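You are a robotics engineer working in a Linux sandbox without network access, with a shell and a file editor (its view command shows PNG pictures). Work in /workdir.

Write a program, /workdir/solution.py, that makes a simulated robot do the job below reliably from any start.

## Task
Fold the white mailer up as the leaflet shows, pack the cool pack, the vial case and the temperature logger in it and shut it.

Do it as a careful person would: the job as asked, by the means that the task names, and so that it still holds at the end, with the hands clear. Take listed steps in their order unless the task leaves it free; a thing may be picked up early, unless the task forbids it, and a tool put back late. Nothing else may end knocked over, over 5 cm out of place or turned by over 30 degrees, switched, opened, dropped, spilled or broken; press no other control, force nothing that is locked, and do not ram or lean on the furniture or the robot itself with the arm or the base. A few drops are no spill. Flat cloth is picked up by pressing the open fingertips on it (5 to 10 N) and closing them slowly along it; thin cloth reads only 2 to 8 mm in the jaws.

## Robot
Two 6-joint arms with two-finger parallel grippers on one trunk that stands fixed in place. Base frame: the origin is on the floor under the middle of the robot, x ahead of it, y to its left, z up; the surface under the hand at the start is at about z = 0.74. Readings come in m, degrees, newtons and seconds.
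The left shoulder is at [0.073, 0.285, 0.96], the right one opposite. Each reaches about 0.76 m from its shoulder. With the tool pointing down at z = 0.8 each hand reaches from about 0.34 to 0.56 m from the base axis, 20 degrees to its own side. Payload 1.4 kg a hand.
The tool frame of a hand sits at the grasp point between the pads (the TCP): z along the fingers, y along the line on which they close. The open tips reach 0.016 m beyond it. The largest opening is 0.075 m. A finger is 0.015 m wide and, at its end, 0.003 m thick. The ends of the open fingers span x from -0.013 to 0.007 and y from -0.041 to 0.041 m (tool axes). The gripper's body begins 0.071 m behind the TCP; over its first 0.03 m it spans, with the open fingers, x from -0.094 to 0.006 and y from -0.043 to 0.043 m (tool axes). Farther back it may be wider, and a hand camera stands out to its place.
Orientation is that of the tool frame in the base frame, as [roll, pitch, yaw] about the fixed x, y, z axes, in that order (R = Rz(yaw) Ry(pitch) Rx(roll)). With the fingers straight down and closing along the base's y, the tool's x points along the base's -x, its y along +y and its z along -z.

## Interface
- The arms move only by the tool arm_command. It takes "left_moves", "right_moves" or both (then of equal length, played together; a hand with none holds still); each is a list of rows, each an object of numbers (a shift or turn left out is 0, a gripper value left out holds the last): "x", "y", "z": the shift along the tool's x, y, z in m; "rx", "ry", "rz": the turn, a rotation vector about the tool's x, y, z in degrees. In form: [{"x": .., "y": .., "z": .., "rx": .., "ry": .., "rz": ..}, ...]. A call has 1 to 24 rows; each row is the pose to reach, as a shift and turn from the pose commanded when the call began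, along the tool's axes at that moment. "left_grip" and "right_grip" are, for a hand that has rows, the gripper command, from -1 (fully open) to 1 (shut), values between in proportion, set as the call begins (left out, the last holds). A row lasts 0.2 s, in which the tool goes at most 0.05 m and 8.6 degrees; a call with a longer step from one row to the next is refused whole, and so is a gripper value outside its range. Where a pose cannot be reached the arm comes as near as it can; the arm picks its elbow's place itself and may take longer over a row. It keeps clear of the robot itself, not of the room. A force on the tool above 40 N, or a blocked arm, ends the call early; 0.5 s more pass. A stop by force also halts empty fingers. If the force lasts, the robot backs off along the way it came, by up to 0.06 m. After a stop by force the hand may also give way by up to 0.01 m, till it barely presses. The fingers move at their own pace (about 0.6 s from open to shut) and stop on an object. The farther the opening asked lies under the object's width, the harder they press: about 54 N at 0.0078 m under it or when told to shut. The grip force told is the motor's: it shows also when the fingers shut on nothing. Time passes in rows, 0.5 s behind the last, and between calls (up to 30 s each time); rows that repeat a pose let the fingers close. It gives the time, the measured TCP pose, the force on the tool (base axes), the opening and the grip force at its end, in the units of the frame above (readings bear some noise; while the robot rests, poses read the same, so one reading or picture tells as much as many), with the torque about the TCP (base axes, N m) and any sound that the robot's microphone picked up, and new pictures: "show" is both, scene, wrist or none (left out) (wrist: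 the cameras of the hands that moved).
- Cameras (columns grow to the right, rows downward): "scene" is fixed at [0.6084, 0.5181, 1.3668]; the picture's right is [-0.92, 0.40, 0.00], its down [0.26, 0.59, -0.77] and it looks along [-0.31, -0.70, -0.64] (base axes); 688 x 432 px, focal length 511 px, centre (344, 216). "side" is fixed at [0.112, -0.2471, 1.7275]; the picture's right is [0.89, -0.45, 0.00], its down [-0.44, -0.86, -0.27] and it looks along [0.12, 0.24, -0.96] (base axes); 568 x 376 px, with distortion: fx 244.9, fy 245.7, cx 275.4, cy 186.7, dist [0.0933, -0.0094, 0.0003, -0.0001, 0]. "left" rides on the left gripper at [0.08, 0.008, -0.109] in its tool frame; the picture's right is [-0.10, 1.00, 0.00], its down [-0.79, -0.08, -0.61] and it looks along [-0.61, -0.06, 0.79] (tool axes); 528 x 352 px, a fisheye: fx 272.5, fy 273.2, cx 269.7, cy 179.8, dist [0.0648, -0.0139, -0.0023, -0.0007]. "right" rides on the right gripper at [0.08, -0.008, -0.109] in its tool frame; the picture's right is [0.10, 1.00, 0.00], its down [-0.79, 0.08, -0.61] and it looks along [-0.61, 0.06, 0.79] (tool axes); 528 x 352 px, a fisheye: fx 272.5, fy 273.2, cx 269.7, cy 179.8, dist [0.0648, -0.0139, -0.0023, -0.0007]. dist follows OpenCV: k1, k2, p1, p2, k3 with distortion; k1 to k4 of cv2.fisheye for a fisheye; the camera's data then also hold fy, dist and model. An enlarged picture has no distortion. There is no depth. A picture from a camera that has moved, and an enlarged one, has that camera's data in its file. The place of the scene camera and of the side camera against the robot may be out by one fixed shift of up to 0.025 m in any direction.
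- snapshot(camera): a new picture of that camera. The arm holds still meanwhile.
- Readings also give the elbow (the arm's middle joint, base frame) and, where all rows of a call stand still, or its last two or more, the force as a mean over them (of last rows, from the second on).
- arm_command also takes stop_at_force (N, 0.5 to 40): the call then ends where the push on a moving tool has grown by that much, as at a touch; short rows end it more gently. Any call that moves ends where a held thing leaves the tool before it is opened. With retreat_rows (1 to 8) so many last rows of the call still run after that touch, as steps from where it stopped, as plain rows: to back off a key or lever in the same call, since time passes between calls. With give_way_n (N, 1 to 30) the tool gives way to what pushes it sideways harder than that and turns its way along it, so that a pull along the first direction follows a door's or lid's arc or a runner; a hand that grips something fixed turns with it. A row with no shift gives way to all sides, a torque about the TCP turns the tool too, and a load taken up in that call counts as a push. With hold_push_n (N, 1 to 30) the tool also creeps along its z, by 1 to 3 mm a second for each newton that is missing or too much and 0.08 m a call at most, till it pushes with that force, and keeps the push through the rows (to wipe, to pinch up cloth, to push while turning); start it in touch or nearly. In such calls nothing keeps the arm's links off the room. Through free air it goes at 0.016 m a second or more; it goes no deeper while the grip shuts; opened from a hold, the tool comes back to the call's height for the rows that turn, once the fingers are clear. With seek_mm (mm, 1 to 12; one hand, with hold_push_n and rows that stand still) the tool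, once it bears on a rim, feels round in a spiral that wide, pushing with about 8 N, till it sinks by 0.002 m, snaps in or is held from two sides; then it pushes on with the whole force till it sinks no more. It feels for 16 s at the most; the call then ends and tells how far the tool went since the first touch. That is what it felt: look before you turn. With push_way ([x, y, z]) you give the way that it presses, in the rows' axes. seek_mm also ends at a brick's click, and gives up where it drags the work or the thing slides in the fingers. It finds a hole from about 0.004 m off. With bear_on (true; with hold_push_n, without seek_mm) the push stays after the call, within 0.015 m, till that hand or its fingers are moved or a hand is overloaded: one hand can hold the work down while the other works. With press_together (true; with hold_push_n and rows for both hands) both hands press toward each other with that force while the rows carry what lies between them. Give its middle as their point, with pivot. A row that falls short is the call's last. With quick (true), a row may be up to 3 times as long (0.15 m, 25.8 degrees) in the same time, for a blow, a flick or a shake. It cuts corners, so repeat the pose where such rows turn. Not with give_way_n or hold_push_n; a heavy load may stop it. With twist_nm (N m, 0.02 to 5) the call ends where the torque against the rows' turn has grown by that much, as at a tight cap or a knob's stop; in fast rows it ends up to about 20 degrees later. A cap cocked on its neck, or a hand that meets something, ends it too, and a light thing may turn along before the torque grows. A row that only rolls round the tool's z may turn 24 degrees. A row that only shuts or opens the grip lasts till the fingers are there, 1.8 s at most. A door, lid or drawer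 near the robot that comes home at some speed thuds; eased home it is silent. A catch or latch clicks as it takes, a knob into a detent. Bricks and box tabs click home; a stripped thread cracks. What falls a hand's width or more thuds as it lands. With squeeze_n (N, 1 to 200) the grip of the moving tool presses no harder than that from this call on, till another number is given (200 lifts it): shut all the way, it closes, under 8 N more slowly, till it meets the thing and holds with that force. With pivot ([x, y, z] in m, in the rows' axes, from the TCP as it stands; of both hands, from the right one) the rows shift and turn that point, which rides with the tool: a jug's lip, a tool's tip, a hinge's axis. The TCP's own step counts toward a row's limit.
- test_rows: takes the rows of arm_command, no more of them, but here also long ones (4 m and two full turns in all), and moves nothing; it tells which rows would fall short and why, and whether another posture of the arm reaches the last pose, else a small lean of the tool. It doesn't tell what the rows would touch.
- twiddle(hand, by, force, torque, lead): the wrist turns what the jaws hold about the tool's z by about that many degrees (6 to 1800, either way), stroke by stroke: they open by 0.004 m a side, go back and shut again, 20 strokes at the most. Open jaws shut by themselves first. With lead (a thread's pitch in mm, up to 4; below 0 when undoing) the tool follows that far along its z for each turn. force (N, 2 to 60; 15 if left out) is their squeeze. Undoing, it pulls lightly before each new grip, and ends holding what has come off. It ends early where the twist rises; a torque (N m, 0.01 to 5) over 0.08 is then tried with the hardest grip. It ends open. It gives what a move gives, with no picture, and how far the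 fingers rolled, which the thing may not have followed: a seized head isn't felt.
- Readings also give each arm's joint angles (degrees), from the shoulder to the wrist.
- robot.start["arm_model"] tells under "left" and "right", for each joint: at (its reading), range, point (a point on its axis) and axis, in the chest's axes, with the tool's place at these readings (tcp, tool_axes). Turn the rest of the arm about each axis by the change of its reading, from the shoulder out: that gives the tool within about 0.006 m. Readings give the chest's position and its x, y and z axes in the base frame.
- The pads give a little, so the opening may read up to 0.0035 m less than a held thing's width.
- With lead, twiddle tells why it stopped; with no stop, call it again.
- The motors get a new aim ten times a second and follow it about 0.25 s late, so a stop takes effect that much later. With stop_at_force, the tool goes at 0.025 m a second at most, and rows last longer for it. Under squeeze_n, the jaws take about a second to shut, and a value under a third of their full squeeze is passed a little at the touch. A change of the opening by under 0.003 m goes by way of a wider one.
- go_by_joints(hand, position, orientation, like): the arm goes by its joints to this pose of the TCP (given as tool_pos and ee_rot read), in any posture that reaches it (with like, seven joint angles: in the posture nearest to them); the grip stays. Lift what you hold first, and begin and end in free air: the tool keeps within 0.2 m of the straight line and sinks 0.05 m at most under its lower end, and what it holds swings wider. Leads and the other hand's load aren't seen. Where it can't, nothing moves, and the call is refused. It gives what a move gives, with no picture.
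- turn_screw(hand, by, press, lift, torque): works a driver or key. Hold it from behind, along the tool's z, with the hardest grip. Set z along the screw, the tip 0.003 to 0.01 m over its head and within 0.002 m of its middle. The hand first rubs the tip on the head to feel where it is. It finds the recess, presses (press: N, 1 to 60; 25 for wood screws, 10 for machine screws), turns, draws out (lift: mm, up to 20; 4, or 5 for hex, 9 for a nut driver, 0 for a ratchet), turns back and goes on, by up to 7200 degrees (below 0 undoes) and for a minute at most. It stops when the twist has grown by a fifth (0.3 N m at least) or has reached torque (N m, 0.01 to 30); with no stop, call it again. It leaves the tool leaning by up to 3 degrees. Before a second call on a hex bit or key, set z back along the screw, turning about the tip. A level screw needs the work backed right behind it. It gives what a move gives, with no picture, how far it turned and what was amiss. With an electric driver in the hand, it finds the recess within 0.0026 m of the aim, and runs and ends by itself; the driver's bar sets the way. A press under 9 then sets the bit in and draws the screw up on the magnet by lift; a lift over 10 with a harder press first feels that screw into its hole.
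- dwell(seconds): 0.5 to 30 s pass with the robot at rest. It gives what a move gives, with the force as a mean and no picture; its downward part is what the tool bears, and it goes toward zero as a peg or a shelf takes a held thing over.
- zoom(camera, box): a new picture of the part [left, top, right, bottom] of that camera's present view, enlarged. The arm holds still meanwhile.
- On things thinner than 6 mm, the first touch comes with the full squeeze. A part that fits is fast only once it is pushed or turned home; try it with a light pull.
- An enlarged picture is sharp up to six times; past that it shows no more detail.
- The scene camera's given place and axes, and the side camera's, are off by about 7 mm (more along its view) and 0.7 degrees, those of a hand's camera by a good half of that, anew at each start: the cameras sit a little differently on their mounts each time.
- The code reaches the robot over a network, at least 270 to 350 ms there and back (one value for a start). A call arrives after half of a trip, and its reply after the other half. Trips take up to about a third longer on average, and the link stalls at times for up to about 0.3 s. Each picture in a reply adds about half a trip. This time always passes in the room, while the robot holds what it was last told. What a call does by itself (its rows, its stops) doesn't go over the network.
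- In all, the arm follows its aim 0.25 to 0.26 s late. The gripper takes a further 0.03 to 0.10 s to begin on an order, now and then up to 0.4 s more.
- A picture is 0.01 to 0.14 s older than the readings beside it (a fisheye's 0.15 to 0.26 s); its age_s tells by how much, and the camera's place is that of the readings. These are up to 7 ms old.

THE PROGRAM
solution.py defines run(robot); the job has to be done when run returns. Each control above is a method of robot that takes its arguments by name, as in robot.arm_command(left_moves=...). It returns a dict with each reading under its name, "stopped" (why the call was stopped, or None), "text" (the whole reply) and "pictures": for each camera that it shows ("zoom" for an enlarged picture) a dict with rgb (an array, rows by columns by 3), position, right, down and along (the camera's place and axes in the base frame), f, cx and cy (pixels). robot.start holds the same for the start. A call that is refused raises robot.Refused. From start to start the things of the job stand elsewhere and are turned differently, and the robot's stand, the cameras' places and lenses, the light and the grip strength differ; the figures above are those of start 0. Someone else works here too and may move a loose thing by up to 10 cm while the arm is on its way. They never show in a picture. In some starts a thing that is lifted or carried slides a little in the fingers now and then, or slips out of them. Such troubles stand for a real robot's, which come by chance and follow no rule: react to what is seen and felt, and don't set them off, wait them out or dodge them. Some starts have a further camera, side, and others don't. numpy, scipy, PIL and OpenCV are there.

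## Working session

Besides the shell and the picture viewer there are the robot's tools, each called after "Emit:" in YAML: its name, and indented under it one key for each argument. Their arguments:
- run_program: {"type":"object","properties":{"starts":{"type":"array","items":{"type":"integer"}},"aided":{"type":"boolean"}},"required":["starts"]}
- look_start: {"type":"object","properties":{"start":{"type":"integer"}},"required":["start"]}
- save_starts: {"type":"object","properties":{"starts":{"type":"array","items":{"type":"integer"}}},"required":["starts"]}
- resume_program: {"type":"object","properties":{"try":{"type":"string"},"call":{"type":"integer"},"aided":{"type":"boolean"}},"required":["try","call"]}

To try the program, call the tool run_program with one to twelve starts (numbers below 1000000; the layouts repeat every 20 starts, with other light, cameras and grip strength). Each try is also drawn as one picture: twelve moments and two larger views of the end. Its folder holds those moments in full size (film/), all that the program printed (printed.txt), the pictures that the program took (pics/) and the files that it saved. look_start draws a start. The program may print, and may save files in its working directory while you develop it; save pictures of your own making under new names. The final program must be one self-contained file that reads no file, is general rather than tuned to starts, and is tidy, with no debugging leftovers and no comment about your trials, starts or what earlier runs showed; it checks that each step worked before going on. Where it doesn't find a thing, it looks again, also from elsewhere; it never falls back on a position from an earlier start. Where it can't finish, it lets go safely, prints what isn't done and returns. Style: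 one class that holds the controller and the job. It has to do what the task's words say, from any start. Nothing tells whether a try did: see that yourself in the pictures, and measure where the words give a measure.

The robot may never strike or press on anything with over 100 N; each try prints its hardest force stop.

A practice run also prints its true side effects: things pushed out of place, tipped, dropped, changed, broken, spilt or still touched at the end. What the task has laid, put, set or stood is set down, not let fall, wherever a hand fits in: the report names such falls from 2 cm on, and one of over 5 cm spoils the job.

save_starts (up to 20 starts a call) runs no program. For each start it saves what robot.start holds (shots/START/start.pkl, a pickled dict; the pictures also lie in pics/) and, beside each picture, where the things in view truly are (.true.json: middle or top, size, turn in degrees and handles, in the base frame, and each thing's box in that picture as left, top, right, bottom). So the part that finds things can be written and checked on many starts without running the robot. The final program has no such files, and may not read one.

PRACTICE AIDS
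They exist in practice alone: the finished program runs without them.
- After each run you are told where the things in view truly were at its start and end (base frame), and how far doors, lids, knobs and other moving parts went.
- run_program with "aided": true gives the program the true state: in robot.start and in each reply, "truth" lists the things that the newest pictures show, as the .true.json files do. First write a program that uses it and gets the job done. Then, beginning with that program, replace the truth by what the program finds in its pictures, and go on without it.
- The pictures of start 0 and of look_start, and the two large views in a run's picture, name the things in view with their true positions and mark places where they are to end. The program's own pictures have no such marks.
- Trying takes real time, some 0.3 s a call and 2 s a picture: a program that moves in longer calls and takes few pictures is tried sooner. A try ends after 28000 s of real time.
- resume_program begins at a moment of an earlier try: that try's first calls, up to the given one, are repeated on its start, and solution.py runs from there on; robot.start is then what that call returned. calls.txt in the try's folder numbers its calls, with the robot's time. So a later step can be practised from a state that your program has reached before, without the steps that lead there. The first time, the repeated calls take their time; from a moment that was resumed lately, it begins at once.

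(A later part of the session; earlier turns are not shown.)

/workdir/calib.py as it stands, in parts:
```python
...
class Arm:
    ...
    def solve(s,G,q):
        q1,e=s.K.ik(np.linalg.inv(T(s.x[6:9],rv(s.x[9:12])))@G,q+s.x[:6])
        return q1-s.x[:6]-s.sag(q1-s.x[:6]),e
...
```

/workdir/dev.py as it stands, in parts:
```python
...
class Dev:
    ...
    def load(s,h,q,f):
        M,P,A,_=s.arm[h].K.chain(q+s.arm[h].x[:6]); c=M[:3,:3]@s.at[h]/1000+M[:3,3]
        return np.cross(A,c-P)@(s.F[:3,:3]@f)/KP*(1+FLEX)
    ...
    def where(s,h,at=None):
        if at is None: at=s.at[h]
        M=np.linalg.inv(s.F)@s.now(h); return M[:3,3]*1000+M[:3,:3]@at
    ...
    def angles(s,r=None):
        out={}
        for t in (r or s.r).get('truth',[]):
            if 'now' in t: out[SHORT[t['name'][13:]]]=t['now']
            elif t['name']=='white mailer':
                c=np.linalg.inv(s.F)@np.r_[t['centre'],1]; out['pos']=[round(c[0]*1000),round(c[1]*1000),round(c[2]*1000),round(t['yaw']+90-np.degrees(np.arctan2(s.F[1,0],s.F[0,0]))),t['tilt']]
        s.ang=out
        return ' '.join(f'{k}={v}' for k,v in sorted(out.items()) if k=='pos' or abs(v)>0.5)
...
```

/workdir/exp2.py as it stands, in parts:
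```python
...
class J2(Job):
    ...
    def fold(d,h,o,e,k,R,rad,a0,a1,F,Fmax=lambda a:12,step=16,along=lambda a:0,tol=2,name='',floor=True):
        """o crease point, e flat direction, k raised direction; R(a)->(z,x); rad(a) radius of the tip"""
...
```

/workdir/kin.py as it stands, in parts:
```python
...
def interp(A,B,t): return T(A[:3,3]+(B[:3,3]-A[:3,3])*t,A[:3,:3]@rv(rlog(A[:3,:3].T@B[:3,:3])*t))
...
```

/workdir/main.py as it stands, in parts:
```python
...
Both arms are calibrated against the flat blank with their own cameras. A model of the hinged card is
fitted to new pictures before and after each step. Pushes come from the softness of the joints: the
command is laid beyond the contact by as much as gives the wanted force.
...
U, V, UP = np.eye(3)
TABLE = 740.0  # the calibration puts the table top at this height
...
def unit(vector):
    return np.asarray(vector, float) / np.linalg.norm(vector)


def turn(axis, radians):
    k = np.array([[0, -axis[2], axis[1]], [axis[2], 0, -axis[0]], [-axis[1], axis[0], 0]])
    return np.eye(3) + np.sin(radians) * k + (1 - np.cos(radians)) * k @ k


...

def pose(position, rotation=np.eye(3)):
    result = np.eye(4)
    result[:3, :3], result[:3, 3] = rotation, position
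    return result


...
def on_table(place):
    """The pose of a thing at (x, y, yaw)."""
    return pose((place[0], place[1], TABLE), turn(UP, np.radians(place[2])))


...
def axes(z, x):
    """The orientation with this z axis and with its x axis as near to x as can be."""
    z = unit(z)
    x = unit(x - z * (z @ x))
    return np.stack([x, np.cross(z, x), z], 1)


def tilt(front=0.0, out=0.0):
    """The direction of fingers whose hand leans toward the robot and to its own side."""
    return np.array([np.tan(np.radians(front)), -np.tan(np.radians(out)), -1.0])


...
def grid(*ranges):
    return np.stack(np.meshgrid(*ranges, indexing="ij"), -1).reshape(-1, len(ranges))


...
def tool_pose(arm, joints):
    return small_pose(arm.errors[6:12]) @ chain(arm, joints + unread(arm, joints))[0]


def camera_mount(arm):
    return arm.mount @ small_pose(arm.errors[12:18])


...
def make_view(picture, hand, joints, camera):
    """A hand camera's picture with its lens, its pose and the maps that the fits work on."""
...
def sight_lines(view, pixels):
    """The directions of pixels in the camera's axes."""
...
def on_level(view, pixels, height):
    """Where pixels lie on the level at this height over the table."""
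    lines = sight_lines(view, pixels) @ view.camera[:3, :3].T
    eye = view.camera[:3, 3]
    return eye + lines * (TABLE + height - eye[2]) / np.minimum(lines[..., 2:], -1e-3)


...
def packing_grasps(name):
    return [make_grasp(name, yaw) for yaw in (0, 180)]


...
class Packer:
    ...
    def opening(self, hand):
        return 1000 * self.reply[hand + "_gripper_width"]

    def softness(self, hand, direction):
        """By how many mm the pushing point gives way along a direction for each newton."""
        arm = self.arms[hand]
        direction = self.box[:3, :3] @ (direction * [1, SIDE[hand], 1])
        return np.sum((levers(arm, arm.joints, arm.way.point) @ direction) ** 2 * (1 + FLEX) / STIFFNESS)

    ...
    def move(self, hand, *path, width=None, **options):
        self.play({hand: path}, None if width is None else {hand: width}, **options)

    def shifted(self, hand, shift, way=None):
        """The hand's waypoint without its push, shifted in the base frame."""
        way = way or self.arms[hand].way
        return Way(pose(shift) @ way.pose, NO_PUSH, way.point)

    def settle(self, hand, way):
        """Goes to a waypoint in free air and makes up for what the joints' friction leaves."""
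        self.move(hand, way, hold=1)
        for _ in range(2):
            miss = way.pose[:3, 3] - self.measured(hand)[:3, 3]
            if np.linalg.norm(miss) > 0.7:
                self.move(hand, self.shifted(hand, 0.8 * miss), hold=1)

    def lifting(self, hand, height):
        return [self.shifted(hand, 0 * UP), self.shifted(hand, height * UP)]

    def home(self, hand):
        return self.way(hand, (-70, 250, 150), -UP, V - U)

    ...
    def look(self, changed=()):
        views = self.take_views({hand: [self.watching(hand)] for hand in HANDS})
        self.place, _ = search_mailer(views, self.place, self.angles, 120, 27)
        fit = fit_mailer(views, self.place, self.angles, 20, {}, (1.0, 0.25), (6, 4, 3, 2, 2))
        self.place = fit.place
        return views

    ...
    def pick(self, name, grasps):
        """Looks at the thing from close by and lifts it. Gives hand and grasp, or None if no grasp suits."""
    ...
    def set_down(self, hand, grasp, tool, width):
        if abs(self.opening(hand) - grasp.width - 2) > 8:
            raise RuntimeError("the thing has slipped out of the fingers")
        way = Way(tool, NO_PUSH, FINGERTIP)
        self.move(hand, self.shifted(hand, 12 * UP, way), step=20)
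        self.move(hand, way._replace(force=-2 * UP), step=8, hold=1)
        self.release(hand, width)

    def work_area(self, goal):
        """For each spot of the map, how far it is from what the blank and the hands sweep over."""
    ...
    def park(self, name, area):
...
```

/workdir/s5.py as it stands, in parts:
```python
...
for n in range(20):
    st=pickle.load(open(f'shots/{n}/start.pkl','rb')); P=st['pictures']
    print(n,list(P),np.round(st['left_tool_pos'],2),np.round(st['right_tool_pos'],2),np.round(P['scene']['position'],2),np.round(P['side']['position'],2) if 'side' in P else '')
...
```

View /workdir/v/a.jpg

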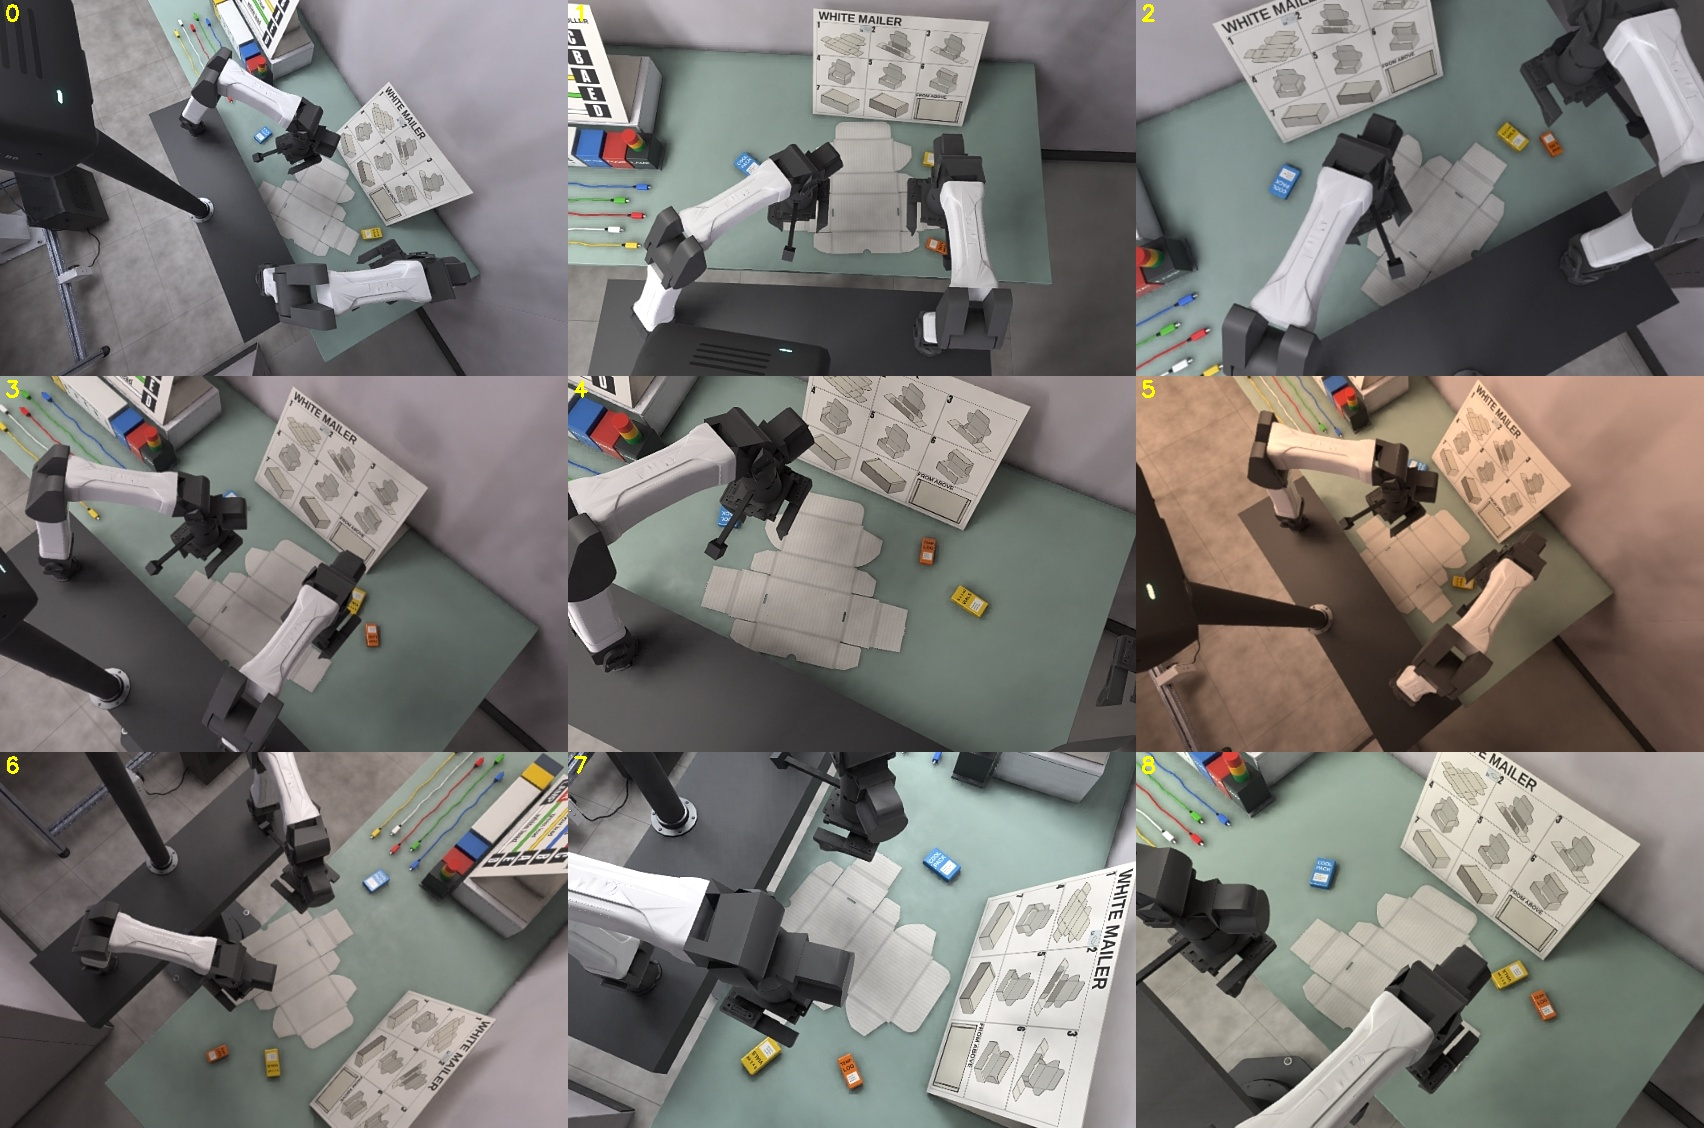

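```bash
cd /workdir && cat > s6.py <<'E'
import pickle,sys,numpy as np,cv2
from main import *
I=[]
X,Y=np.arange(700,150,-2.),np.arange(650,250,-2.)
cells=grid(X,Y,[TABLE]).reshape(len(X),len(Y),3)
def pj(p,P):
    R=np.array([p['right'],p['down'],p['along']]); c=(P/1000-p['position'])@R.T; sh=c.shape[:-1]
    K=np.array([[p['f'],0,p['cx']],[0,p.get('fy',p['f']),p['cy']],[0,0,1]]); D=np.array(p.get('dist',[0]*4),float)
    c=c.reshape(-1,1,3).copy(); c[...,2]=np.maximum(c[...,2],0.01)
    if 'fish' in str(p.get('model','')): px=cv2.fisheye.projectPoints(c,np.zeros(3),np.zeros(3),K,D)[0]
    else: px=cv2.projectPoints(c,np.zeros(3),np.zeros(3),K,D)[0]
    return px.reshape(*sh,2).astype(np.float32)
for n in range(20):
    P=pickle.load(open(f'shots/{n}/start.pkl','rb'))['pictures']
    a=cv2.remap(P['side']['rgb'],pj(P['side'],cells),None,1); b=cv2.remap(P['scene']['rgb'],pj(P['scene'],cells),None,1)
    im=np.where(a.sum(2,keepdims=True)>0,a,b)[...,::-1].copy()
    for y in (400,500): cv2.line(im,((650-y)//2,0),((650-y)//2,400),(0,255,255))
    for x in (300,400,500,600): cv2.line(im,(185,(700-x)//2),(200,(700-x)//2),(0,255,255))
    cv2.putText(im,str(n),(165,20),0,0.7,(0,255,255),2); I.append(im)
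I.append(0*I[0])
cv2.imwrite('v/a.jpg',np.vstack([np.hstack(I[i:i+7]) for i in range(0,len(I),7)]))
S=pickle.load(open(f'runs/050_start0/shots.pkl','rb'))
cv2.imwrite('v/b.jpg',np.hstack([S[i]['picture']['rgb'][...,::-1] for i in (0,4,6)]))
E
python3 s6.py
```

```text
(no output)
```

View /workdir/v/a.jpg

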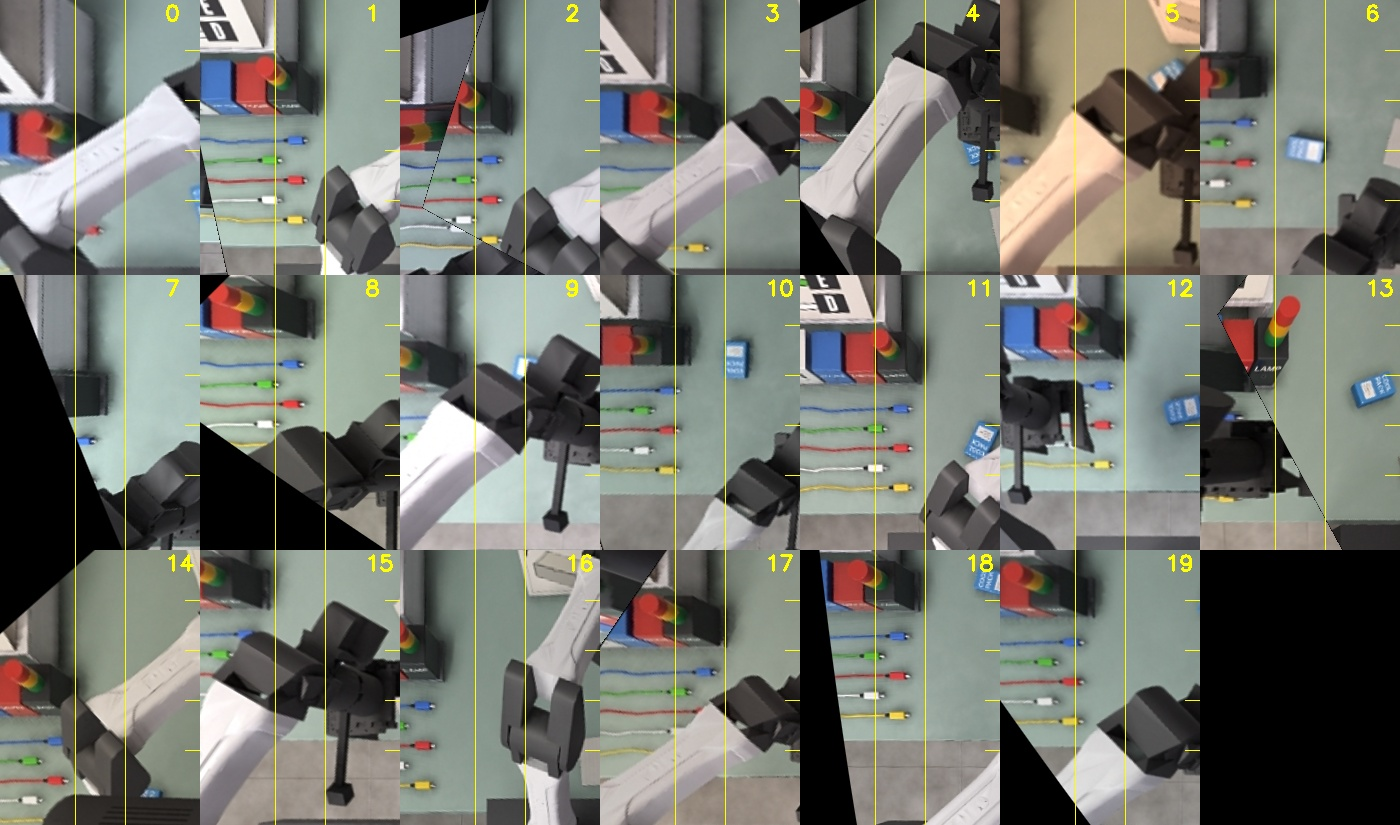

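View /workdir/v/b.jpg

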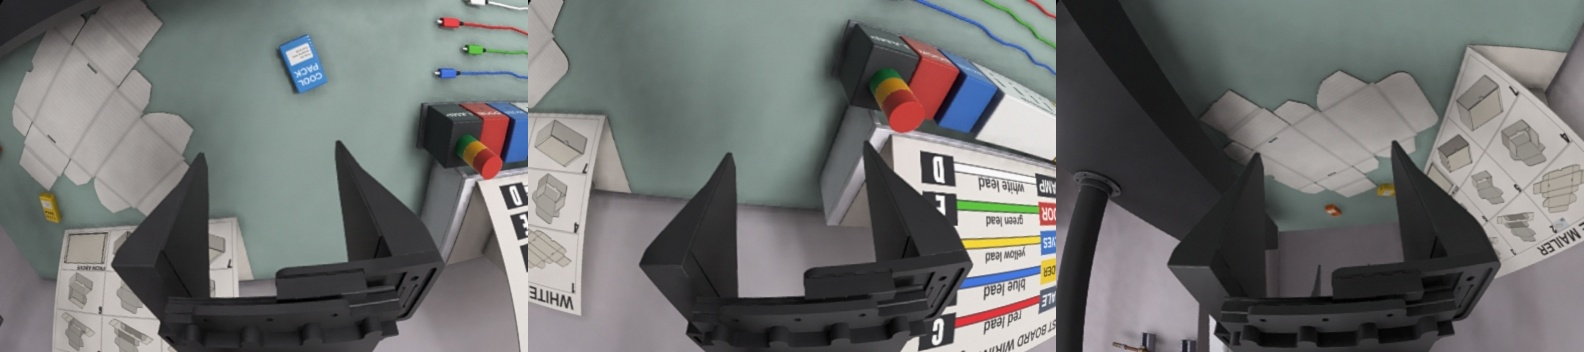

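```bash
cd /workdir && cat > s7.py <<'E'
import pickle,sys,numpy as np,cv2
from main import *
np.set_printoptions(precision=1,suppress=True)
run='050_start0'
S=pickle.load(open(f'runs/{run}/shots.pkl','rb'));st=pickle.load(open(f'runs/{run}/state.pkl','rb')); st=st[min(st)]
def V_(i):
    s=S[i]; arm=st['arms'][s['hand']]; return make_view(s['picture'],s['hand'],s['joints'],tool_pose(arm,s['joints'])@camera_mount(arm))
def tri(*o):
    A=0;b=0
    for i,px in o:
        v=V_(i); d=v.camera[:3,:3]@sight_lines(v,px); M=np.eye(3)-np.outer(d,d); A=A+M;b=b+M@v.camera[:3,3]
    return np.linalg.solve(A,b)-TABLE*UP
print('lamp top',tri((0,(487,163)),(4,(378,117))))
print('lamp foot',tri((0,(466,147)),(4,(358,78))))
print('module corner front',tri((0,(446,112)),(4,(342,36))))
print('module corner back',tri((0,(437,160)),(4,(333,96))))
print('board corner',tri((0,(482,180)),(4,(364,140))))
print('base',on_level(V_(4),np.array([(318,22),(310,78),(322,108),(293,190)]),0))
E
python3 s7.py
```

```text
lamp top [424.5 468.9 106.5]
lamp foot [396.6 431.5  94.8]
module corner front [368.9 423.   41. ]
module corner back [486.9 471.2 -27.2]
board corner [444.9 455.4 121.5]
base [[372.  403.2 740. ]
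 [449.1 416.9 740. ]
 [492.7 450.2 740. ]
 [682.6 460.  740. ]]
```

```bash
cd /workdir && python3 - <<'E'
import pickle,numpy as np
from main import *
np.set_printoptions(precision=1,suppress=True,linewidth=200)
D=pickle.load(open('runs/051_start0/data.pkl','rb'))
st=pickle.load(open('runs/051_start0/state.pkl','rb')); st=st[max(st)]
for n,h,sent,q,F,wf,_ in D:
    if n>=38 or n in(23,24,25,26): print(n,h[0],np.degrees(q),np.degrees(sent-q),F,wf)
print(np.degrees(st['arms']['left'].limits.T))
E
tail -5 runs/051_start0/calls.txt | cut -c1-600
```

```text
23 l [ 14.4  19.3 131.5  28.1  88.6  33.2] [-0.  -0.8 -0.1  0.4  0.2  0.2] [0. 0. 0.] [0.4, 0.4, -1.5]
24 l [-28.6  26.8 120.5  42.9  83.8  19.7] [-3.3 -0.2 -1.9 -9.8  4.9  3.6] [0. 0. 0.] [-7.2, -10.3, 13.5]
25 l [-31.4  26.8 119.6  39.7  86.3  21.4] [-0.5  2.3 -0.1 -9.9  2.4  1.9] [0. 0. 0.] [-5.9, -2.4, 15.0]
26 l [-31.8  27.1 119.8  39.1  85.5  20.4] [ -0.1   4.4   0.4 -12.3   3.4   2.9] [ 0.  0. -2.] [-11.7, -5.8, 24.7]
38 l [ 83.3  12.8  97.8  45.7 115.7  50.6] [ 0.   0.4 -0.5  0.3  0.2 -0.1] [0. 0. 0.] [0.8, 0.8, 0.2]
38 r [ -17.8    7.6  104.2   86.3   59.3 -117.2] [ 0.   0.4 -0.1 -0.2  0.2 -0.1] [0. 0. 0.] [-0.9, 0.1, -0.7]
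39 l [ 60.3  27.4 115.3   3.7  75.5 -25.6] [ 0.2  0.2 -0.3 -0.1  0.   0.2] [0. 0. 0.] [-1.3, 1.5, 0.4]
39 r [ -4.7   4.  146.1  23.1  56.  -94.7] [ 0.1  0.1  0.8 -0.7  0.1  0. ] [0. 0. 0.] [2.0, -0.6, 1.1]
40 l [ 60.5  34.7 116.9  -5.2  75.6 -25.5] [-0.   2.8  1.7  3.7  0.8  0.2] [ 0.  0. -7.] [0.4, -0.7, 7.6]
40 r [ -4.6  15.9 150.3   7.5  56.6 -94.6] [-0.   2.   0.7  1.   2.5  0.4] [ 0.  0. -7.] [0.1, 0.8, 9.7]
41 l [ 38.4  18.5 147.7 -16.7  68.7 -47.7] [-1.1  2.1  1.9  6.5  4.2 -0.3] [ 0.6  3.4 -7. ] [0.7, -2.9, 6.8]
41 r [ 38.8  17.3 148.9  -7.9  65.9 -45.6] [ 0.4  2.1  0.1  1.5 -2.6  0.4] [-1.1  3.3 -7. ] [-0.8, -6.4, 11.9]
42 l [ 38.5   7.3 145.6  -4.   68.3 -47.4] [-0.1  0.2 -0.6 -0.  -0.1 -0.3] [0. 0. 0.] [-1.0, 0.3, -3.4]
42 r [ 38.9   6.5 146.7   5.1  66.1 -45.3] [-0.2 -0.4 -0.6  0.8  0.1 -0.4] [0. 0. 0.] [0.2, -0.1, -1.6]
43 l [ 40.4 -34.9 138.5  42.8  75.8 -17.5] [ 0.5 -0.7 -0.4  0.7  1.   0.8] [0. 0. 0.] [0.7, -0.1, -0.8]
43 r [ 36.5 -32.9 137.9  46.6  75.4 -21.7] [ 0.7  0.  -0.6 -0.2  1.   1.1] [0. 0. 0.] [-0.1, 0.7, -1.4]
44 l [ 45.3   8.2 142.1   0.1  68.1 -38.8] [-0.  -0.1  0.3 -0.2 -0.2 -0.4] [0. 0. 0.] [-1.6, 0.6, 1.5]
44 r [ 29.4   3.9 147.1   6.9  65.1 -56.4] [-0.3  1.1 -0.1 -0.9 -0.3 -0.5] [0. 0. 0.] [-0.1, 0.6, 1.1]
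45 l [ 45.3  18.8 145.3 -13.2  67.9 -39.3] [-0.   2.4  1.2  2.9  1.5  0.3] [ 0.  0. -7.] [0.1, 0.4, 11.7]
45 r [ 28.6  17.  150.2  -8.3  65.  -57.3] [0.5 2.2 0.9 2.3 1.7 0.7] [ 0.  0. -7.] [-0.3, -0.5, 13.0]
46 l [ 38.3  17.8 148.6 -15.8  65.7 -46.7] [-0.9  1.5  1.6  4.7  6.8 -0.8] [ 1.8  3.  -7. ] [-2.2, -2.8, 8.5]
46 r [ 37.2  17.7 148.7  -8.9  66.9 -47.4] [ 0.9  2.3  0.4  3.7 -3.4  0.8] [-2.1  2.8 -7. ] [2.8, -2.7, 7.2]
47 l [ 38.2   6.8 146.   -2.3  64.6 -46.8] [ 0.1 -0.2 -0.1 -0.4  0.2  0.2] [0. 0. 0.] [0.3, -0.5, -1.0]
47 r [ 37.1   7.3 146.1   3.9  67.  -47.6] [ 0.  -0.8 -0.2  0.6  0.3  0. ] [0. 0. 0.] [0.5, -0.1, -2.3]
48 l [ 42.1 -36.  139.1  42.6  77.5 -15.8] [-1.2  0.4 -1.   0.9 -0.7 -0.9] [0. 0. 0.] [-1.1, -0.2, -1.7]
48 r [ 37.3 -33.1 137.6  46.8  76.3 -20.5] [-0.1  0.2 -0.3 -0.4  0.1 -0.1] [0. 0. 0.] [-0.7, -0.3, -1.0]
49 l [ 41.7   5.2 145.4   0.1  67.3 -42.8] [-0.2  0.8 -0.5  0.1 -0.4 -0.5] [0. 0. 0.] [-1.8, 1.3, 0.3]
49 r [ 33.9   6.  145.9   5.1  66.9 -51.8] [-0.7  0.5 -0.5 -0.3 -0.7 -0.9] [0. 0. 0.] [-1.8, -1.3, 0.5]
50 l [ 41.6  17.2 147.6 -14.   67.1 -43. ] [-0.2  2.3  1.5  3.2  1.4 -0.1] [ 0.  0. -7.] [-0.4, -1.5, -0.8]
50 r [ 33.3  17.8 148.7  -9.3  66.4 -52.7] [-0.1  2.6  0.7  2.8  1.6  0.3] [ 0.  0. -7.] [0.1, 0.3, 0.1]
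[[-148.  -88.    2.  -88.    2. -118.]
 [ 173.  118.  175.   88.  178.  118.]]
46 122.8 s arm_command
47 124.4 s arm_command
48 126.4 s arm_command
49 129.2 s arm_command
50 131.0 s arm_command
```

```bash
cd /workdir
sed -n '/def go/,/def /p' dev.py | head -40; grep -n "cage\|^[0-9]* 1[3-6][0-9] " runs/049_start9/log.txt | cut -c1-200; nproc
```

```text
    def go(s,step=0.03,turn=7,hold=0,**kw):
        tg={h:kw.pop(h) for h in H if h in kw}
        tg={h:(v if isinstance(v,list) else [v]) for h,v in tg.items()}
        tg={h:[(g if isinstance(g,tuple) else (g,(0,0,0))) for g in v] for h,v in tg.items()}
        path={h:[] for h in tg}; cur={h:(s.aim(h),s.f[h]) for h in tg}
        for k in range(max(map(len,tg.values()))):
            nx={h:v[min(k,len(v)-1)] for h,v in tg.items()}
            nx={h:(g,np.array(f,float)) for h,(g,f) in nx.items()}
            n=1
            for h in tg:
                d=diff(cur[h][0],nx[h][0]); df=np.linalg.norm(cur[h][1]-nx[h][1])
                n=max(n,int(np.ceil((np.linalg.norm(d[:3])+4*df)/1000/step)),int(np.ceil((np.linalg.norm(d[3:])+1.3*df)/turn)))
            for h in tg: path[h]+=[(interp(cur[h][0],nx[h][0],(i+1)/n),cur[h][1]+(nx[h][1]-cur[h][1])*(i+1)/n) for i in range(n)]
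            cur=nx
        Q={}; QN={}
        for h in tg:
            path[h]+=[cur[h]]*hold; q=s.qn[h]; Q[h]=[]; QN[h]=[]; a=s.arm[h]
            for G,f in path[h]:
                q,e=a.solve(G,q); qc=q+s.load(h,q,f)
                if e>1e-3 or np.any(qc<a.K.lim[:,0]) or np.any(qc>a.K.lim[:,1]):
                    s.log('LIMIT',h,np.degrees(qc),e); qc=np.clip(qc,a.K.lim[:,0]+0.01,a.K.lim[:,1]-0.01); q=np.clip(q,a.K.lim[:,0]-0.2,a.K.lim[:,1]+0.2)
                Q[h].append(qc); QN[h].append(q)
        N=len(Q[h])
        for k in H:
            if k+'_grip' in kw: s.w[k]=(1-kw[k+'_grip'])*37.5
        g,i=min((body.gap(*[body.arm_spheres(s.arm[k].K,Q[k][i] if k in Q else s.q[k],k,s.w[k]) for k in H]),i) for i in range(N))
        if g<0.013: s.log('GAP',round(g*1000),i,N,*gapinfo.info(s,{k:Q[k][i] if k in Q else s.q[k] for k in H}))
        g=min(body.platform_gap(body.arm_spheres(s.arm[k].K,q,k,s.w[k])) for k in Q for q in Q[k])
        if g<0.010: s.log('PLATFORM',round(g*1000))
        if getattr(s,'model',None) and hasattr(s.robot,'K'):
            import look
            for k in QN:
                worst={}
                for q in QN[k]:
                    for n in look.near(s,k,s.model,q,lim=s.lim):
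                        if n[0] in s.watch and n[1]<worst.get(n[0],(0,99))[1]: worst[n[0]]=n
                if worst: s.log('NEAR',s.n+1,k[0],*worst.values())
        for i in range(0,N,24):
            a={}
            for h in tg:
7:308 130 90 P[-40.  116.1] wd46.3 F[ 2.  -3.3] e[0.2 2.3 2.2] [-40.2 -10.4 115.7] [0.4 1.3 3.8] w 46.3 F=84.4 B=91.3 lid=39.2 tuck=94.0 pos=[0, 0, 1, 0, 0]
8:309 137 99 P[-41.  102.7] wd44.9 F[ 3.2 -3.8] e[-1.7  3.4  0.7] [-39.3 -11.6 103.7] [-0.1 -0.3  4.6] w 43.4 F=84.4 B=91.3 lid=44.5 tuck=105.3 pos=[0, -1, 1, 0, 0]
9:310 143 107 P[-40.2  92.8] wd41.9 F[ 3.4 -3.9] e[-1.4  3.6 -1.1] [-39.  -11.8  95.5] [-0.7  0.3  4.7] w 42.0 F=84.4 B=91.3 lid=48.5 tuck=110.9 pos=[0, -1, 1, 0, 0]
12:311 149 111 P[-40.9  83.5] wd40.5 F[ 3.7 -3.8] e[ -3.1   1.7 -10.2] [-38.7  -9.9  95.8] [-2.4 -1.9  2.5] w 44.2 F=84.4 B=None lid=48.5 tuck=106.8 pos=[3, -1, 1, 0, 0]
13:312 156 109 P[-43.9  74.2] wd40.3 F[ 4.6 -3.5] e[-9.2  2.5  4.1] [-34.7 -10.6  71.5] [-1.2 -0.1  3.3] w 39.7 F=84.4 B=None lid=68.4 tuck=106.6 pos=[12, -1, 1, 1, 0]
14:313 163 105 P[-46.6  64.7] wd41.4 F[ 5.6 -2.9] e[-11.2   2.7   2.7] [-35.5 -10.7  63.3] [0.8 0.5 1.4] w 40.6 F=83.4 B=None lid=74.3 tuck=103.6 pos=[14, -2, 1, 1, 0]
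2
```

```bash
cd /workdir && cat > src/e_folds.py <<'E'

    # ------------------------------------------------------------ holding the mailer and pushing its flaps

    def bear(self, hand, way, width, over=55):
        """Comes down gently on a waypoint and takes up its push."""
        self.move(hand, self.shifted(hand, over * UP, way), width=width, squeeze_n=200)
        self.settle(hand, self.shifted(hand, 10 * UP, way))
        self.move(hand, self.shifted(hand, 0 * UP, way), step=7)
        self.move(hand, way, step=20, hold=1)

    def hold_flat(self, hand, u, v, width, out, force=20.0, front=0, over=55, forward=0):
        """Presses with the fingertips on card that lies on the table."""
        way = self.way(hand, (u, v, 1 + 6.5 * sin(out)), tilt(front, out), V, -force * UP)
        self.bear(hand, way._replace(point=way.point + forward * np.sign(-way.pose[0, 1]) * V), width, over)

    def hold_floor(self, hand):
        """Presses on the base between the raised front and back walls."""
        self.move(hand, self.way(hand, (-30, 150, 150), tilt(18, 30), V), width=0)
        self.hold_flat(hand, 18, 36, 0, 30, 18, front=18, over=95)

    def retire(self, hand, height=0):
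        self.move(hand, *self.lifting(hand, height), self.home(hand))

    def pry(self, hand, crease, outward, length, x, squeeze, roll, pitch=0):
        """Lifts the edge of a flap that lies flat.

        One finger holds the card inside the crease, the other is shut on the cut edge, and the hand rolls
        about the first.
        """
        def stance(inset, angle, force=0.0, outer=0.0, width=OPEN):
            z = (outward * sin(angle) - UP * cos(angle)) * cos(pitch) - x * sin(pitch)
            spot = np.array([*crease, 3 + 6.5 * sin(pitch)]) + (length - inset) * outward
            way = self.way(hand, spot, z, x, -force * UP, finger=-outward, width=width)
            return way._replace(point=way.point * [1, 1 - 2 * outer, 1])  # the outer finger's share of the push

        level = -2.3  # the outer fingertip lies on the table, lower than the inner one by the card's thickness
        self.bear(hand, stance(OPEN - 4, level, PRY_PUSH, 0.18), OPEN, 42)
        self.move(hand, stance(OPEN - 5, level, PRY_PUSH, 0.18, OPEN - 2), width=0, squeeze_n=squeeze, hold=3)
        width = max(self.opening(hand), 60)
        self.move(hand, *(stance(width, angle, PRY_PUSH, -0.09, width)
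                          for angle in np.linspace(level, roll, int(np.ceil((roll - level) / 8.2)) + 1)[1:]),
                  step=50, twist=8.5)
        self.move(hand, stance(width, roll, PRY_PUSH / 2, 0, width), stance(width, roll / 2, 3, 0, width),
                  width=OPEN, squeeze_n=200)
        self.move(hand, self.shifted(hand, 42 * UP, stance(OPEN - 4, 0)))

    def pushing(self, hand, fold, angle, force=0.0, gap=0.0, radius=None):
        """The waypoint at which the shut fingers bear on a flap that stands at this angle."""
        planned, front, out, _, dig = course(fold, angle)
        radius = planned if radius is None else radius
        along, normal = heading(fold, angle), heading(fold, angle + 90)
        fingers = FINGERS @ axes(tilt(front, out), fold.x).T
        touching = ((fingers @ along <= max(fold.length - radius, 1)) & (fingers[:, 2] <= fold.top - fold.crease[2]))
        tip = fold.crease + radius * along - (1.5 + gap + (fingers[touching] @ normal).max()) * normal
        tip[2] = max(tip[2], -fingers[:, 2].min())
        return self.way(hand, tip, tilt(front, out), fold.x, force * normal - (force > 0) * dig * along)

    def push_round(self, hand, fold, angle, goal, waypoint=None):
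        """Pushes a flap round to an angle, harder wherever it lags behind the fingers' path."""
        waypoint = waypoint or self.pushing
        force, slipped = fold.force, 0.0
        for _ in range(25):
            aim = min(angle + fold.stride, goal)
            way = waypoint(hand, fold, aim, force, radius=course(fold, aim)[0] + slipped)
            self.move(hand, way, step=12, hold=1)
            planned, reached = (complex(*(np.array([fold.flat, fold.raised]) @ (tip - fold.crease)))
                                for tip in (self.tip(hand, way.pose), self.tip(hand)))
            lag = np.angle(planned / reached)
            angle = aim - np.degrees(lag)
            limit = course(fold, angle)[3]
            if angle > goal - fold.slack or (aim == goal and force >= limit):
                return
            behind = lag * abs(reached) / max(self.softness(hand, heading(fold, angle + 90)), 1.2)
            force = float(np.clip(force + (1.8 if aim == goal else 0.8) * behind, 0.5, limit))
            slipped += abs(reached) - abs(planned)
            slipped -= np.clip(slipped, -fold.slip, fold.slip)

    def ease_back(self, hand, fold, *angles):
        self.move(hand, *(self.pushing(hand, fold, angle) for angle in angles))

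    # ------------------------------------------------------------ the front and back walls and their ears

    def pry_wing(self):
        self.pry("right", (170, 82.3), V, 50.2, -U, 9, 22, pitch=22)

    def pry_front(self):
        self.pry("right", (-51.5, 30), -U, 59, V, 11, 22)

    def pry_side(self, hand):
        self.pry(hand, (-25, 159), V, 57.5, -U, 10, 38)

    def raise_lid(self):
        """Shovels one finger in under the pried wing and swings lid and back wall up."""
        def shovel(angle, v, over=0.0, lift=0.0, push=0.0):
            along, normal = heading(BACK_WALL, angle), heading(BACK_WALL, angle + 90)
            return self.way("right", 51.5 * U + 118 * along + over * normal + v * V, tilt(0, 64), -along,
                            lift * normal - push * V, finger=-normal, width=OPEN)

        self.hold_flat("left", -25, 60, 40, 42)
        self.move("right", shovel(0, 150, 40), width=OPEN)
        self.settle("right", shovel(0, 142, 10))
        self.move("right", shovel(0, 140, 2.7, -1), step=8, hold=1)
        self.move("right", shovel(0, 115, 2.7, -0.5, 1.5), shovel(0, 85, 3.5, 0, 2.5), shovel(0, 66, 4, 0, 4),
                  shovel(15, 66, 0, 2, 1), step=9)
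        self.move("right", *(shovel(angle, 66, 0, 2.5) for angle in (30, 45, 60, 75, 90, 104)), step=20)
        self.move("right", *(shovel(angle, 66) for angle in (90, 75, 60, 46)), shovel(46, 160))
        self.move("right", self.way("right", (60, 230, 140), tilt(0, 40), -U))
        self.move("left", *self.lifting("left", 60))

    def fold_front(self):
        start = max(8, self.angles["front"] - 20)
        entry = self.pushing("right", FRONT_WALL, start, radius=69)
        self.move("right", self.shifted("right", 40 * UP, entry), width=0)
        self.hold_flat("left", 27, 45, 28, 42, 26, forward=10)
        self.move("right", entry, step=12, hold=1)
        self.move("right", self.pushing("right", FRONT_WALL, start, 0.3), step=10, hold=1)
        self.push_round("right", FRONT_WALL, start, 160)
        self.ease_back("right", FRONT_WALL, 145, 130, 110, 90, 70)
        self.move("right", self.way("right", (-100, 80, 110), tilt(33, 18), V), self.home("right"))
        self.move("left", *self.lifting("left", 70))

    def fold_back(self):
        start = np.clip(self.angles["back"] - 17, 25, 65)
        entry = self.pushing("right", BACK_WALL, start)
        aside = self.shifted("right", -125 * self.box[:3, 1], entry)
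        self.hold_flat("left", -5, 148, OPEN, 44)
        self.move("right", self.way("right", (60, 240, 130), tilt(0, 58), -U), aside, entry, width=0)
        self.push_round("right", BACK_WALL, start + 4, 163)
        self.ease_back("right", BACK_WALL, 145, 130, 110, 90, 70)
        self.move("right", self.shifted("right", -135 * self.box[:3, 1]), self.way("right", (20, 230, 130), tilt(0, 45), -U))
        self.move("left", self.shifted("left", 0 * UP), self.way("left", (-5, 190, 70), tilt(0, 44), V))

    def fold_ears(self, hand):
        """Folds both ears of one side in, far enough for them to spring back along the base's edge."""
        back, front = (self.angles[f"{hand} {wall} ear"] for wall in ("back", "front"))
        self.move(hand, self.home(hand), width=0)
        self.hold_floor(OTHER[hand])
        if back < 35:
            start = min(back, -20) - 12
            entry = self.pushing(hand, BACK_EAR_START, start, gap=8)
            aside = self.shifted(hand, SIDE[hand] * 55 * self.box[:3, 1] + 12 * UP, entry)
            self.move(hand, self.way(hand, (40, 210, 100), tilt(0, 50), BACK_EAR_START.x), aside, entry)
            self.push_round(hand, BACK_EAR_START, start + 20, 102)
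            self.ease_back(hand, BACK_EAR_START, 80, 55, 30)
            self.move(hand, self.way(hand, (25, 175, 45), tilt(10, 50), BACK_EAR_START.x))
        if back < EAR_ANGLE:
            self.move(hand, self.way(hand, (15, 200, 60), tilt(22, 45), V), self.way(hand, (45, 155, 28), tilt(22, 45), V),
                      self.pushing(hand, BACK_EAR, 15, gap=3))
            self.push_round(hand, BACK_EAR, 40, 170)
            self.ease_back(hand, BACK_EAR, 140, 115, 90, 70)
            self.move(hand, *self.lifting(hand, 55))
        if front < EAR_ANGLE:
            entry = self.pushing(hand, FRONT_EAR, min(front - 22, 20), gap=5)
            self.move(hand, self.shifted(hand, 70 * UP, entry), entry)
            self.push_round(hand, FRONT_EAR, min(front - 7, 35), 168)
            self.ease_back(hand, FRONT_EAR, 140, 115, 90, 70)
        self.retire(hand, 65)
        self.move(OTHER[hand], *self.lifting(OTHER[hand], 110))

    # ------------------------------------------------------------ the side walls

    def straddling(self, hand, spot, out, width, force=(0, 0), front=40, u=18):
        """The waypoint at which the jaws open across a side wall, with the inner finger's pad at (v, w)."""
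        z = np.array([sin(front), -sin(out) * cos(front), -cos(out) * cos(front)])
        tip = np.array(spot) + 6 * sin(front) * ray(90 - out)
        return self.way(hand, (u, *tip), z, -U, (0, *force), finger=-V, width=width)

    def fold_side(self, hand):
        """Raises a side wall, rolls its inner wall over the ears and works the tab into its slot."""
        def raising(angle, radius, out, width, force, front, u):
            return self.straddling(hand, (93.4, 1.5) + radius * ray(angle), out, width, force * ray(angle + 90), front, u)

        self.move(hand, self.home(hand), width=0)
        self.hold_floor(OTHER[hand])
        self.move(hand, self.straddling(hand, (236, 60), 50, 0, front=12, u=0))
        self.move(hand, self.straddling(hand, (232, 8), 58, 0, front=12, u=0), hold=1)
        self.move(hand, self.straddling(hand, (226, 3), 58, 0, front=12, u=0),
                  self.straddling(hand, (206, 3), 58, 0, front=12, u=0), step=12)
        self.move(hand, raising(12, 108, 58, 0, 1, 12, 0), raising(30, 102, 52, 0, 1, 24, 5),
                  raising(40, 100, 46, 0, 1, 30, 10), step=20)
        self.move(hand, raising(55, 94, 44, 64, 1, 36, 10), width=64, hold=2)
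        self.move(hand, raising(65, 80, 42, 64, 1, 40, 14), raising(78, 72, 42, 64, 1, 40, 18),
                  raising(90, 69, 42, 64, 2, 40, 18), step=20)
        # A push close to the narrow top strip folds that strip; one farther out would fold the inner wall alone.
        for top, radius, out, force, drag in ((20, 8, 42, 7, 0), (40, 8, 42, 7, 1), (60, 10, 42, 6, 2),
                                              (80, 12, 38, 6, 3), (95, 14, 32, 6, 3.5), (105, 16, 25, 6, 3.5)):
            along, normal = ray(110 + top), ray(200 + top)
            spot = WALL_TOP + 6.6 * ray(90 + top) + radius * along - 1.5 * normal
            self.move(hand, self.straddling(hand, spot, out, 64, force * normal + drag * along), step=12, hold=1)
        for angle, radius, out, width, force in ((205, 38, 24, 50, 2.5), (215, 40, 16, 44, 2.5), (230, 44, 6, 40, 2)):
            normal = ray(angle + 90)
            spot = (WALL_TOP + 6.6 * ray(45 + angle / 2) + radius * ray(angle)
                    - (1.5 + 3 * max(0, sin(angle + out))) * normal)
            self.move(hand, self.straddling(hand, spot, out, width, force * normal - (3, 0)),
                      width=width, step=12, hold=1, squeeze_n=25)
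        self.move(hand, self.straddling(hand, (73, 18), 0, 22, (-1, 0)), self.straddling(hand, (85.3, 20), 7, 9.6),
                  width=0, step=20, hold=4)
        for out, force in ((0, 0), (-8, 4), (-15, 6), (0, 0)):
            self.move(hand, self.straddling(hand, (85.3, 19), out, 9.6, (0, -force)), step=12, hold=2)
        self.move(hand, self.arms[hand].way, width=max(35, self.opening(hand) + 20), hold=2, squeeze_n=200)
        self.retire(hand, 70)
        self.move(OTHER[hand], *self.lifting(OTHER[hand], 100))

    # ------------------------------------------------------------ packing

    def pack(self, name):
        picked = self.pick(name, packing_grasps(name))
        if picked is None:
            self.park(name, self.work_area(self.place))
            return
        hand, grasp = picked
        v, roll = SLOTS[name]

        def over(u, height, roll):
            return (self.box @ pose((u, v, 3 + height + grasp.width / 2 * abs(sin(roll))), turn(U, np.radians(roll)))
                    @ on_table((0, 0, grasp.yaw)) @ pose(-TABLE * UP) @ grasp.tool)

        self.move(hand, self.shifted(hand, 60 * UP), self.way(hand, (-25, 200, 90), tilt(PACKING_LEAN), -U),
                  *(Way(tool, NO_PUSH, FINGERTIP) for tool in (over(-15, 85, 0), over(-4, 70, roll))), step=25)
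        self.settle(hand, Way(over(0, 30, roll), NO_PUSH, FINGERTIP))
        self.items.pop(name)
        self.set_down(hand, grasp, over(1, 0, roll), grasp.width + 8, 85 * UP - 12 * self.box[:3, 0])

    # ------------------------------------------------------------ the lid

    def clamp_wall(self, hand):
        """Holds the mailer by a finished side wall."""
        def clamp(w, width, force=0):
            return self.straddling(hand, (90.1 - width / 2, w), 0, width, (0, -force), front=30, u=-10)

        self.move(hand, clamp(110, 40), width=40)
        self.move(hand, clamp(38, 40), hold=1)
        self.move(hand, clamp(38, 9.6), width=0, squeeze_n=30, hold=4)
        self.move(hand, clamp(38, 9.6, 14), hold=1)

    def free_wall(self, hand):
        self.move(hand, self.shifted(hand, 0 * UP))
        self.move(hand, self.arms[hand].way, width=40, hold=2, squeeze_n=200)
        self.retire(hand, 72)

    def fold_wing(self, hand):
        """Pushes a wing round with the front finger and pinches it flat against the upright lid."""
        def pad(forward, v, width, force=NO_PUSH):
            return self.way(hand, WING.crease + forward * WING.raised + v * V, (sin(10), -sin(68), -cos(68)), -UP,
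                            force, finger=-U, width=width)

        def waypoint(_, fold, angle, force, radius):
            lean = np.interp(angle, [70, 115], [6, 0])  # the lid gives way until the wing is upright
            v, forward = radius * ray(angle) - np.interp(angle, [0, 90], [4.5, 1.5]) * ray(angle + 90)
            return pad(lean + forward, v, 50, force * heading(fold, angle + 90))

        outside = self.way(hand, (20, 200, 170), (0.2, -1, -0.8), V - UP)
        self.move(hand, outside, pad(-30, 100, 50), pad(-30, 39, 50), width=50)
        self.push_round(hand, WING, 0, 120, waypoint)
        self.move(hand, pad(30, -28, 42, -2 * V), pad(8, -38, 11), width=11, step=8, hold=3)
        self.move(hand, pad(8, -38, 11), width=60, hold=2)
        self.move(hand, pad(50, -5, 60), pad(50, 100, 60), outside, self.home(hand))

    def fold_tuck(self, hand):
        """Clamps the tuck flap from the side and rolls it forward over the lid's edge."""
        def clamp(angle, back=0.0, off=0.0):
            lid = 86 - back
            edge = lid_edge(lid, 86)
            along = np.insert(ray(86 + angle), 1, 0)
            z = -unit(V + along)
            return self.way(hand, np.insert(edge, 1, 36) + 24 * along - off * z, z, V)

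        # The lid is leant back at the end, since the wrist can't roll farther.
        rolled = {angle: clamp(angle, 22 * max(0, angle - 45) / 35) for angle in (15, 30, 45, 52, 60, 75, 80)}
        self.move(hand, self.way(hand, (0, 220, 220), (0.3, -1, -1), V), clamp(0, off=60), width=60)
        self.move(hand, clamp(0), hold=1)
        self.move(hand, clamp(0), width=0, hold=4, squeeze_n=40)
        self.move(hand, *(rolled[angle] for angle in (15, 30, 45, 60, 75, 80)), hold=1)
        self.move(hand, *(rolled[angle] for angle in (75, 60, 52)))
        self.move(hand, clamp(52, 3), width=40, hold=2, squeeze_n=200)
        self.move(hand, clamp(52, 3, 70), self.home(hand))

    def shut_lid(self, hand):
        """Swings the lid down with the tuck flap caged between the fingers, so that it goes in behind the wall."""
        def jaws(spot, lean, width, force=(0, 0), finger=-U, v=8):
            z = (sin(lean) * cos(18), -sin(18), -cos(lean) * cos(18))
            u, w = spot + 6 * sin(18) * ray(90 + lean)
            return self.way(hand, (u, v, w), z, V, (force[0], 0, force[1]), finger=finger, width=width)

        holder = OTHER[hand]
        self.move(holder, self.way(holder, (-8, 130, 110), tilt(0, 50), V), width=50)
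        self.bear(holder, self.way(holder, (-8, 85.5, 68), tilt(0, 50), V, -15 * UP), 50, 15)
        first, _ = tuck_push(self.angles["back"] + self.angles["lid"], self.angles["tuck"], 34, self.angles["back"])
        self.move(hand, jaws(np.array([-20, 215]), 10, 50, v=120), jaws(first + (4, 20), 16, 50, v=20), width=50)
        trim = np.zeros(2)
        for lid, tuck, radius, lean, width in SHUTTING:
            spot, force = tuck_push(lid, tuck, radius, np.interp(lid, [86, 95], [85, 90]), lean if width < 50 else None)
            self.move(hand, jaws(spot, lean, width, force + trim), width=width, step=12, hold=1)
            lag = self.tip(hand, self.arms[hand].way.pose) - self.tip(hand)
            trim = np.clip(trim + lag[[0, 2]] * (0.18, 0.28), -3, 3)
        for lid, lean, width, force in ((166, 0, 41, 4.5), (166, 0, 72, 4.5), (180, 5, 72, 6), (180, 5, 72, 12)):
            spot = lid_edge(lid, 90, 62) + 1.5 * ray(lid - 90)
            self.move(hand, jaws(spot, lean, width, (0, -force), finger=U), width=width, step=10, hold=1)
        self.retire(hand, 60)
        self.retire(holder, 50)
E
python3 - <<'E'
import numpy as np
cs=lambda a:(np.cos(np.radians(a)),np.sin(np.radians(a)))
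def cage(th,ta,b,t,B=90.5):
    Hh=np.array([51.5,1.5])+59*np.array(cs(B)); D=np.array(cs(th)); K=Hh+99.6*D; nf=np.array(cs(th+ta-90)); nr=np.array(cs(th-90)); P=K+b*np.array(cs(th+ta))+1.5*nf
    y=np.array(cs(t)); wd=(1.5-(P-Hh)@nr)/(y@nr); c=(P+wd*y-Hh)@D
    return P,wd,c
for a in ((130,90,34,0),(137,99,32,5),(143,107,30,10),(149,111,29,15),(156,109,27,19),(163,105,25,22)): print(a,cage(*a))
E
```

```text
(130, 90, 34, 0) (array([-40.046204  , 116.09006793]), np.float64(46.34195877129593), np.float64(71.31196309320653))
(137, 99, 32, 5) (array([-40.99542355, 102.73437716]), np.float64(44.86430834687813), np.float64(66.05554778158795))
(143, 107, 30, 10) (array([-40.22910563,  92.76078136]), np.float64(41.87809560294482), np.float64(63.702513468513544))
(149, 111, 29, 15) (array([-40.90173753,  83.49659315]), np.float64(40.46958652785749), np.float64(62.495163072341235))
(156, 109, 27, 19) (array([-43.85149028,  74.24219988]), np.float64(40.348123081037286), np.float64(62.71918852435322))
(163, 105, 25, 22) (array([-46.63439295,  64.68555382]), np.float64(41.37220817117718), np.float64(62.42616811508314))
```

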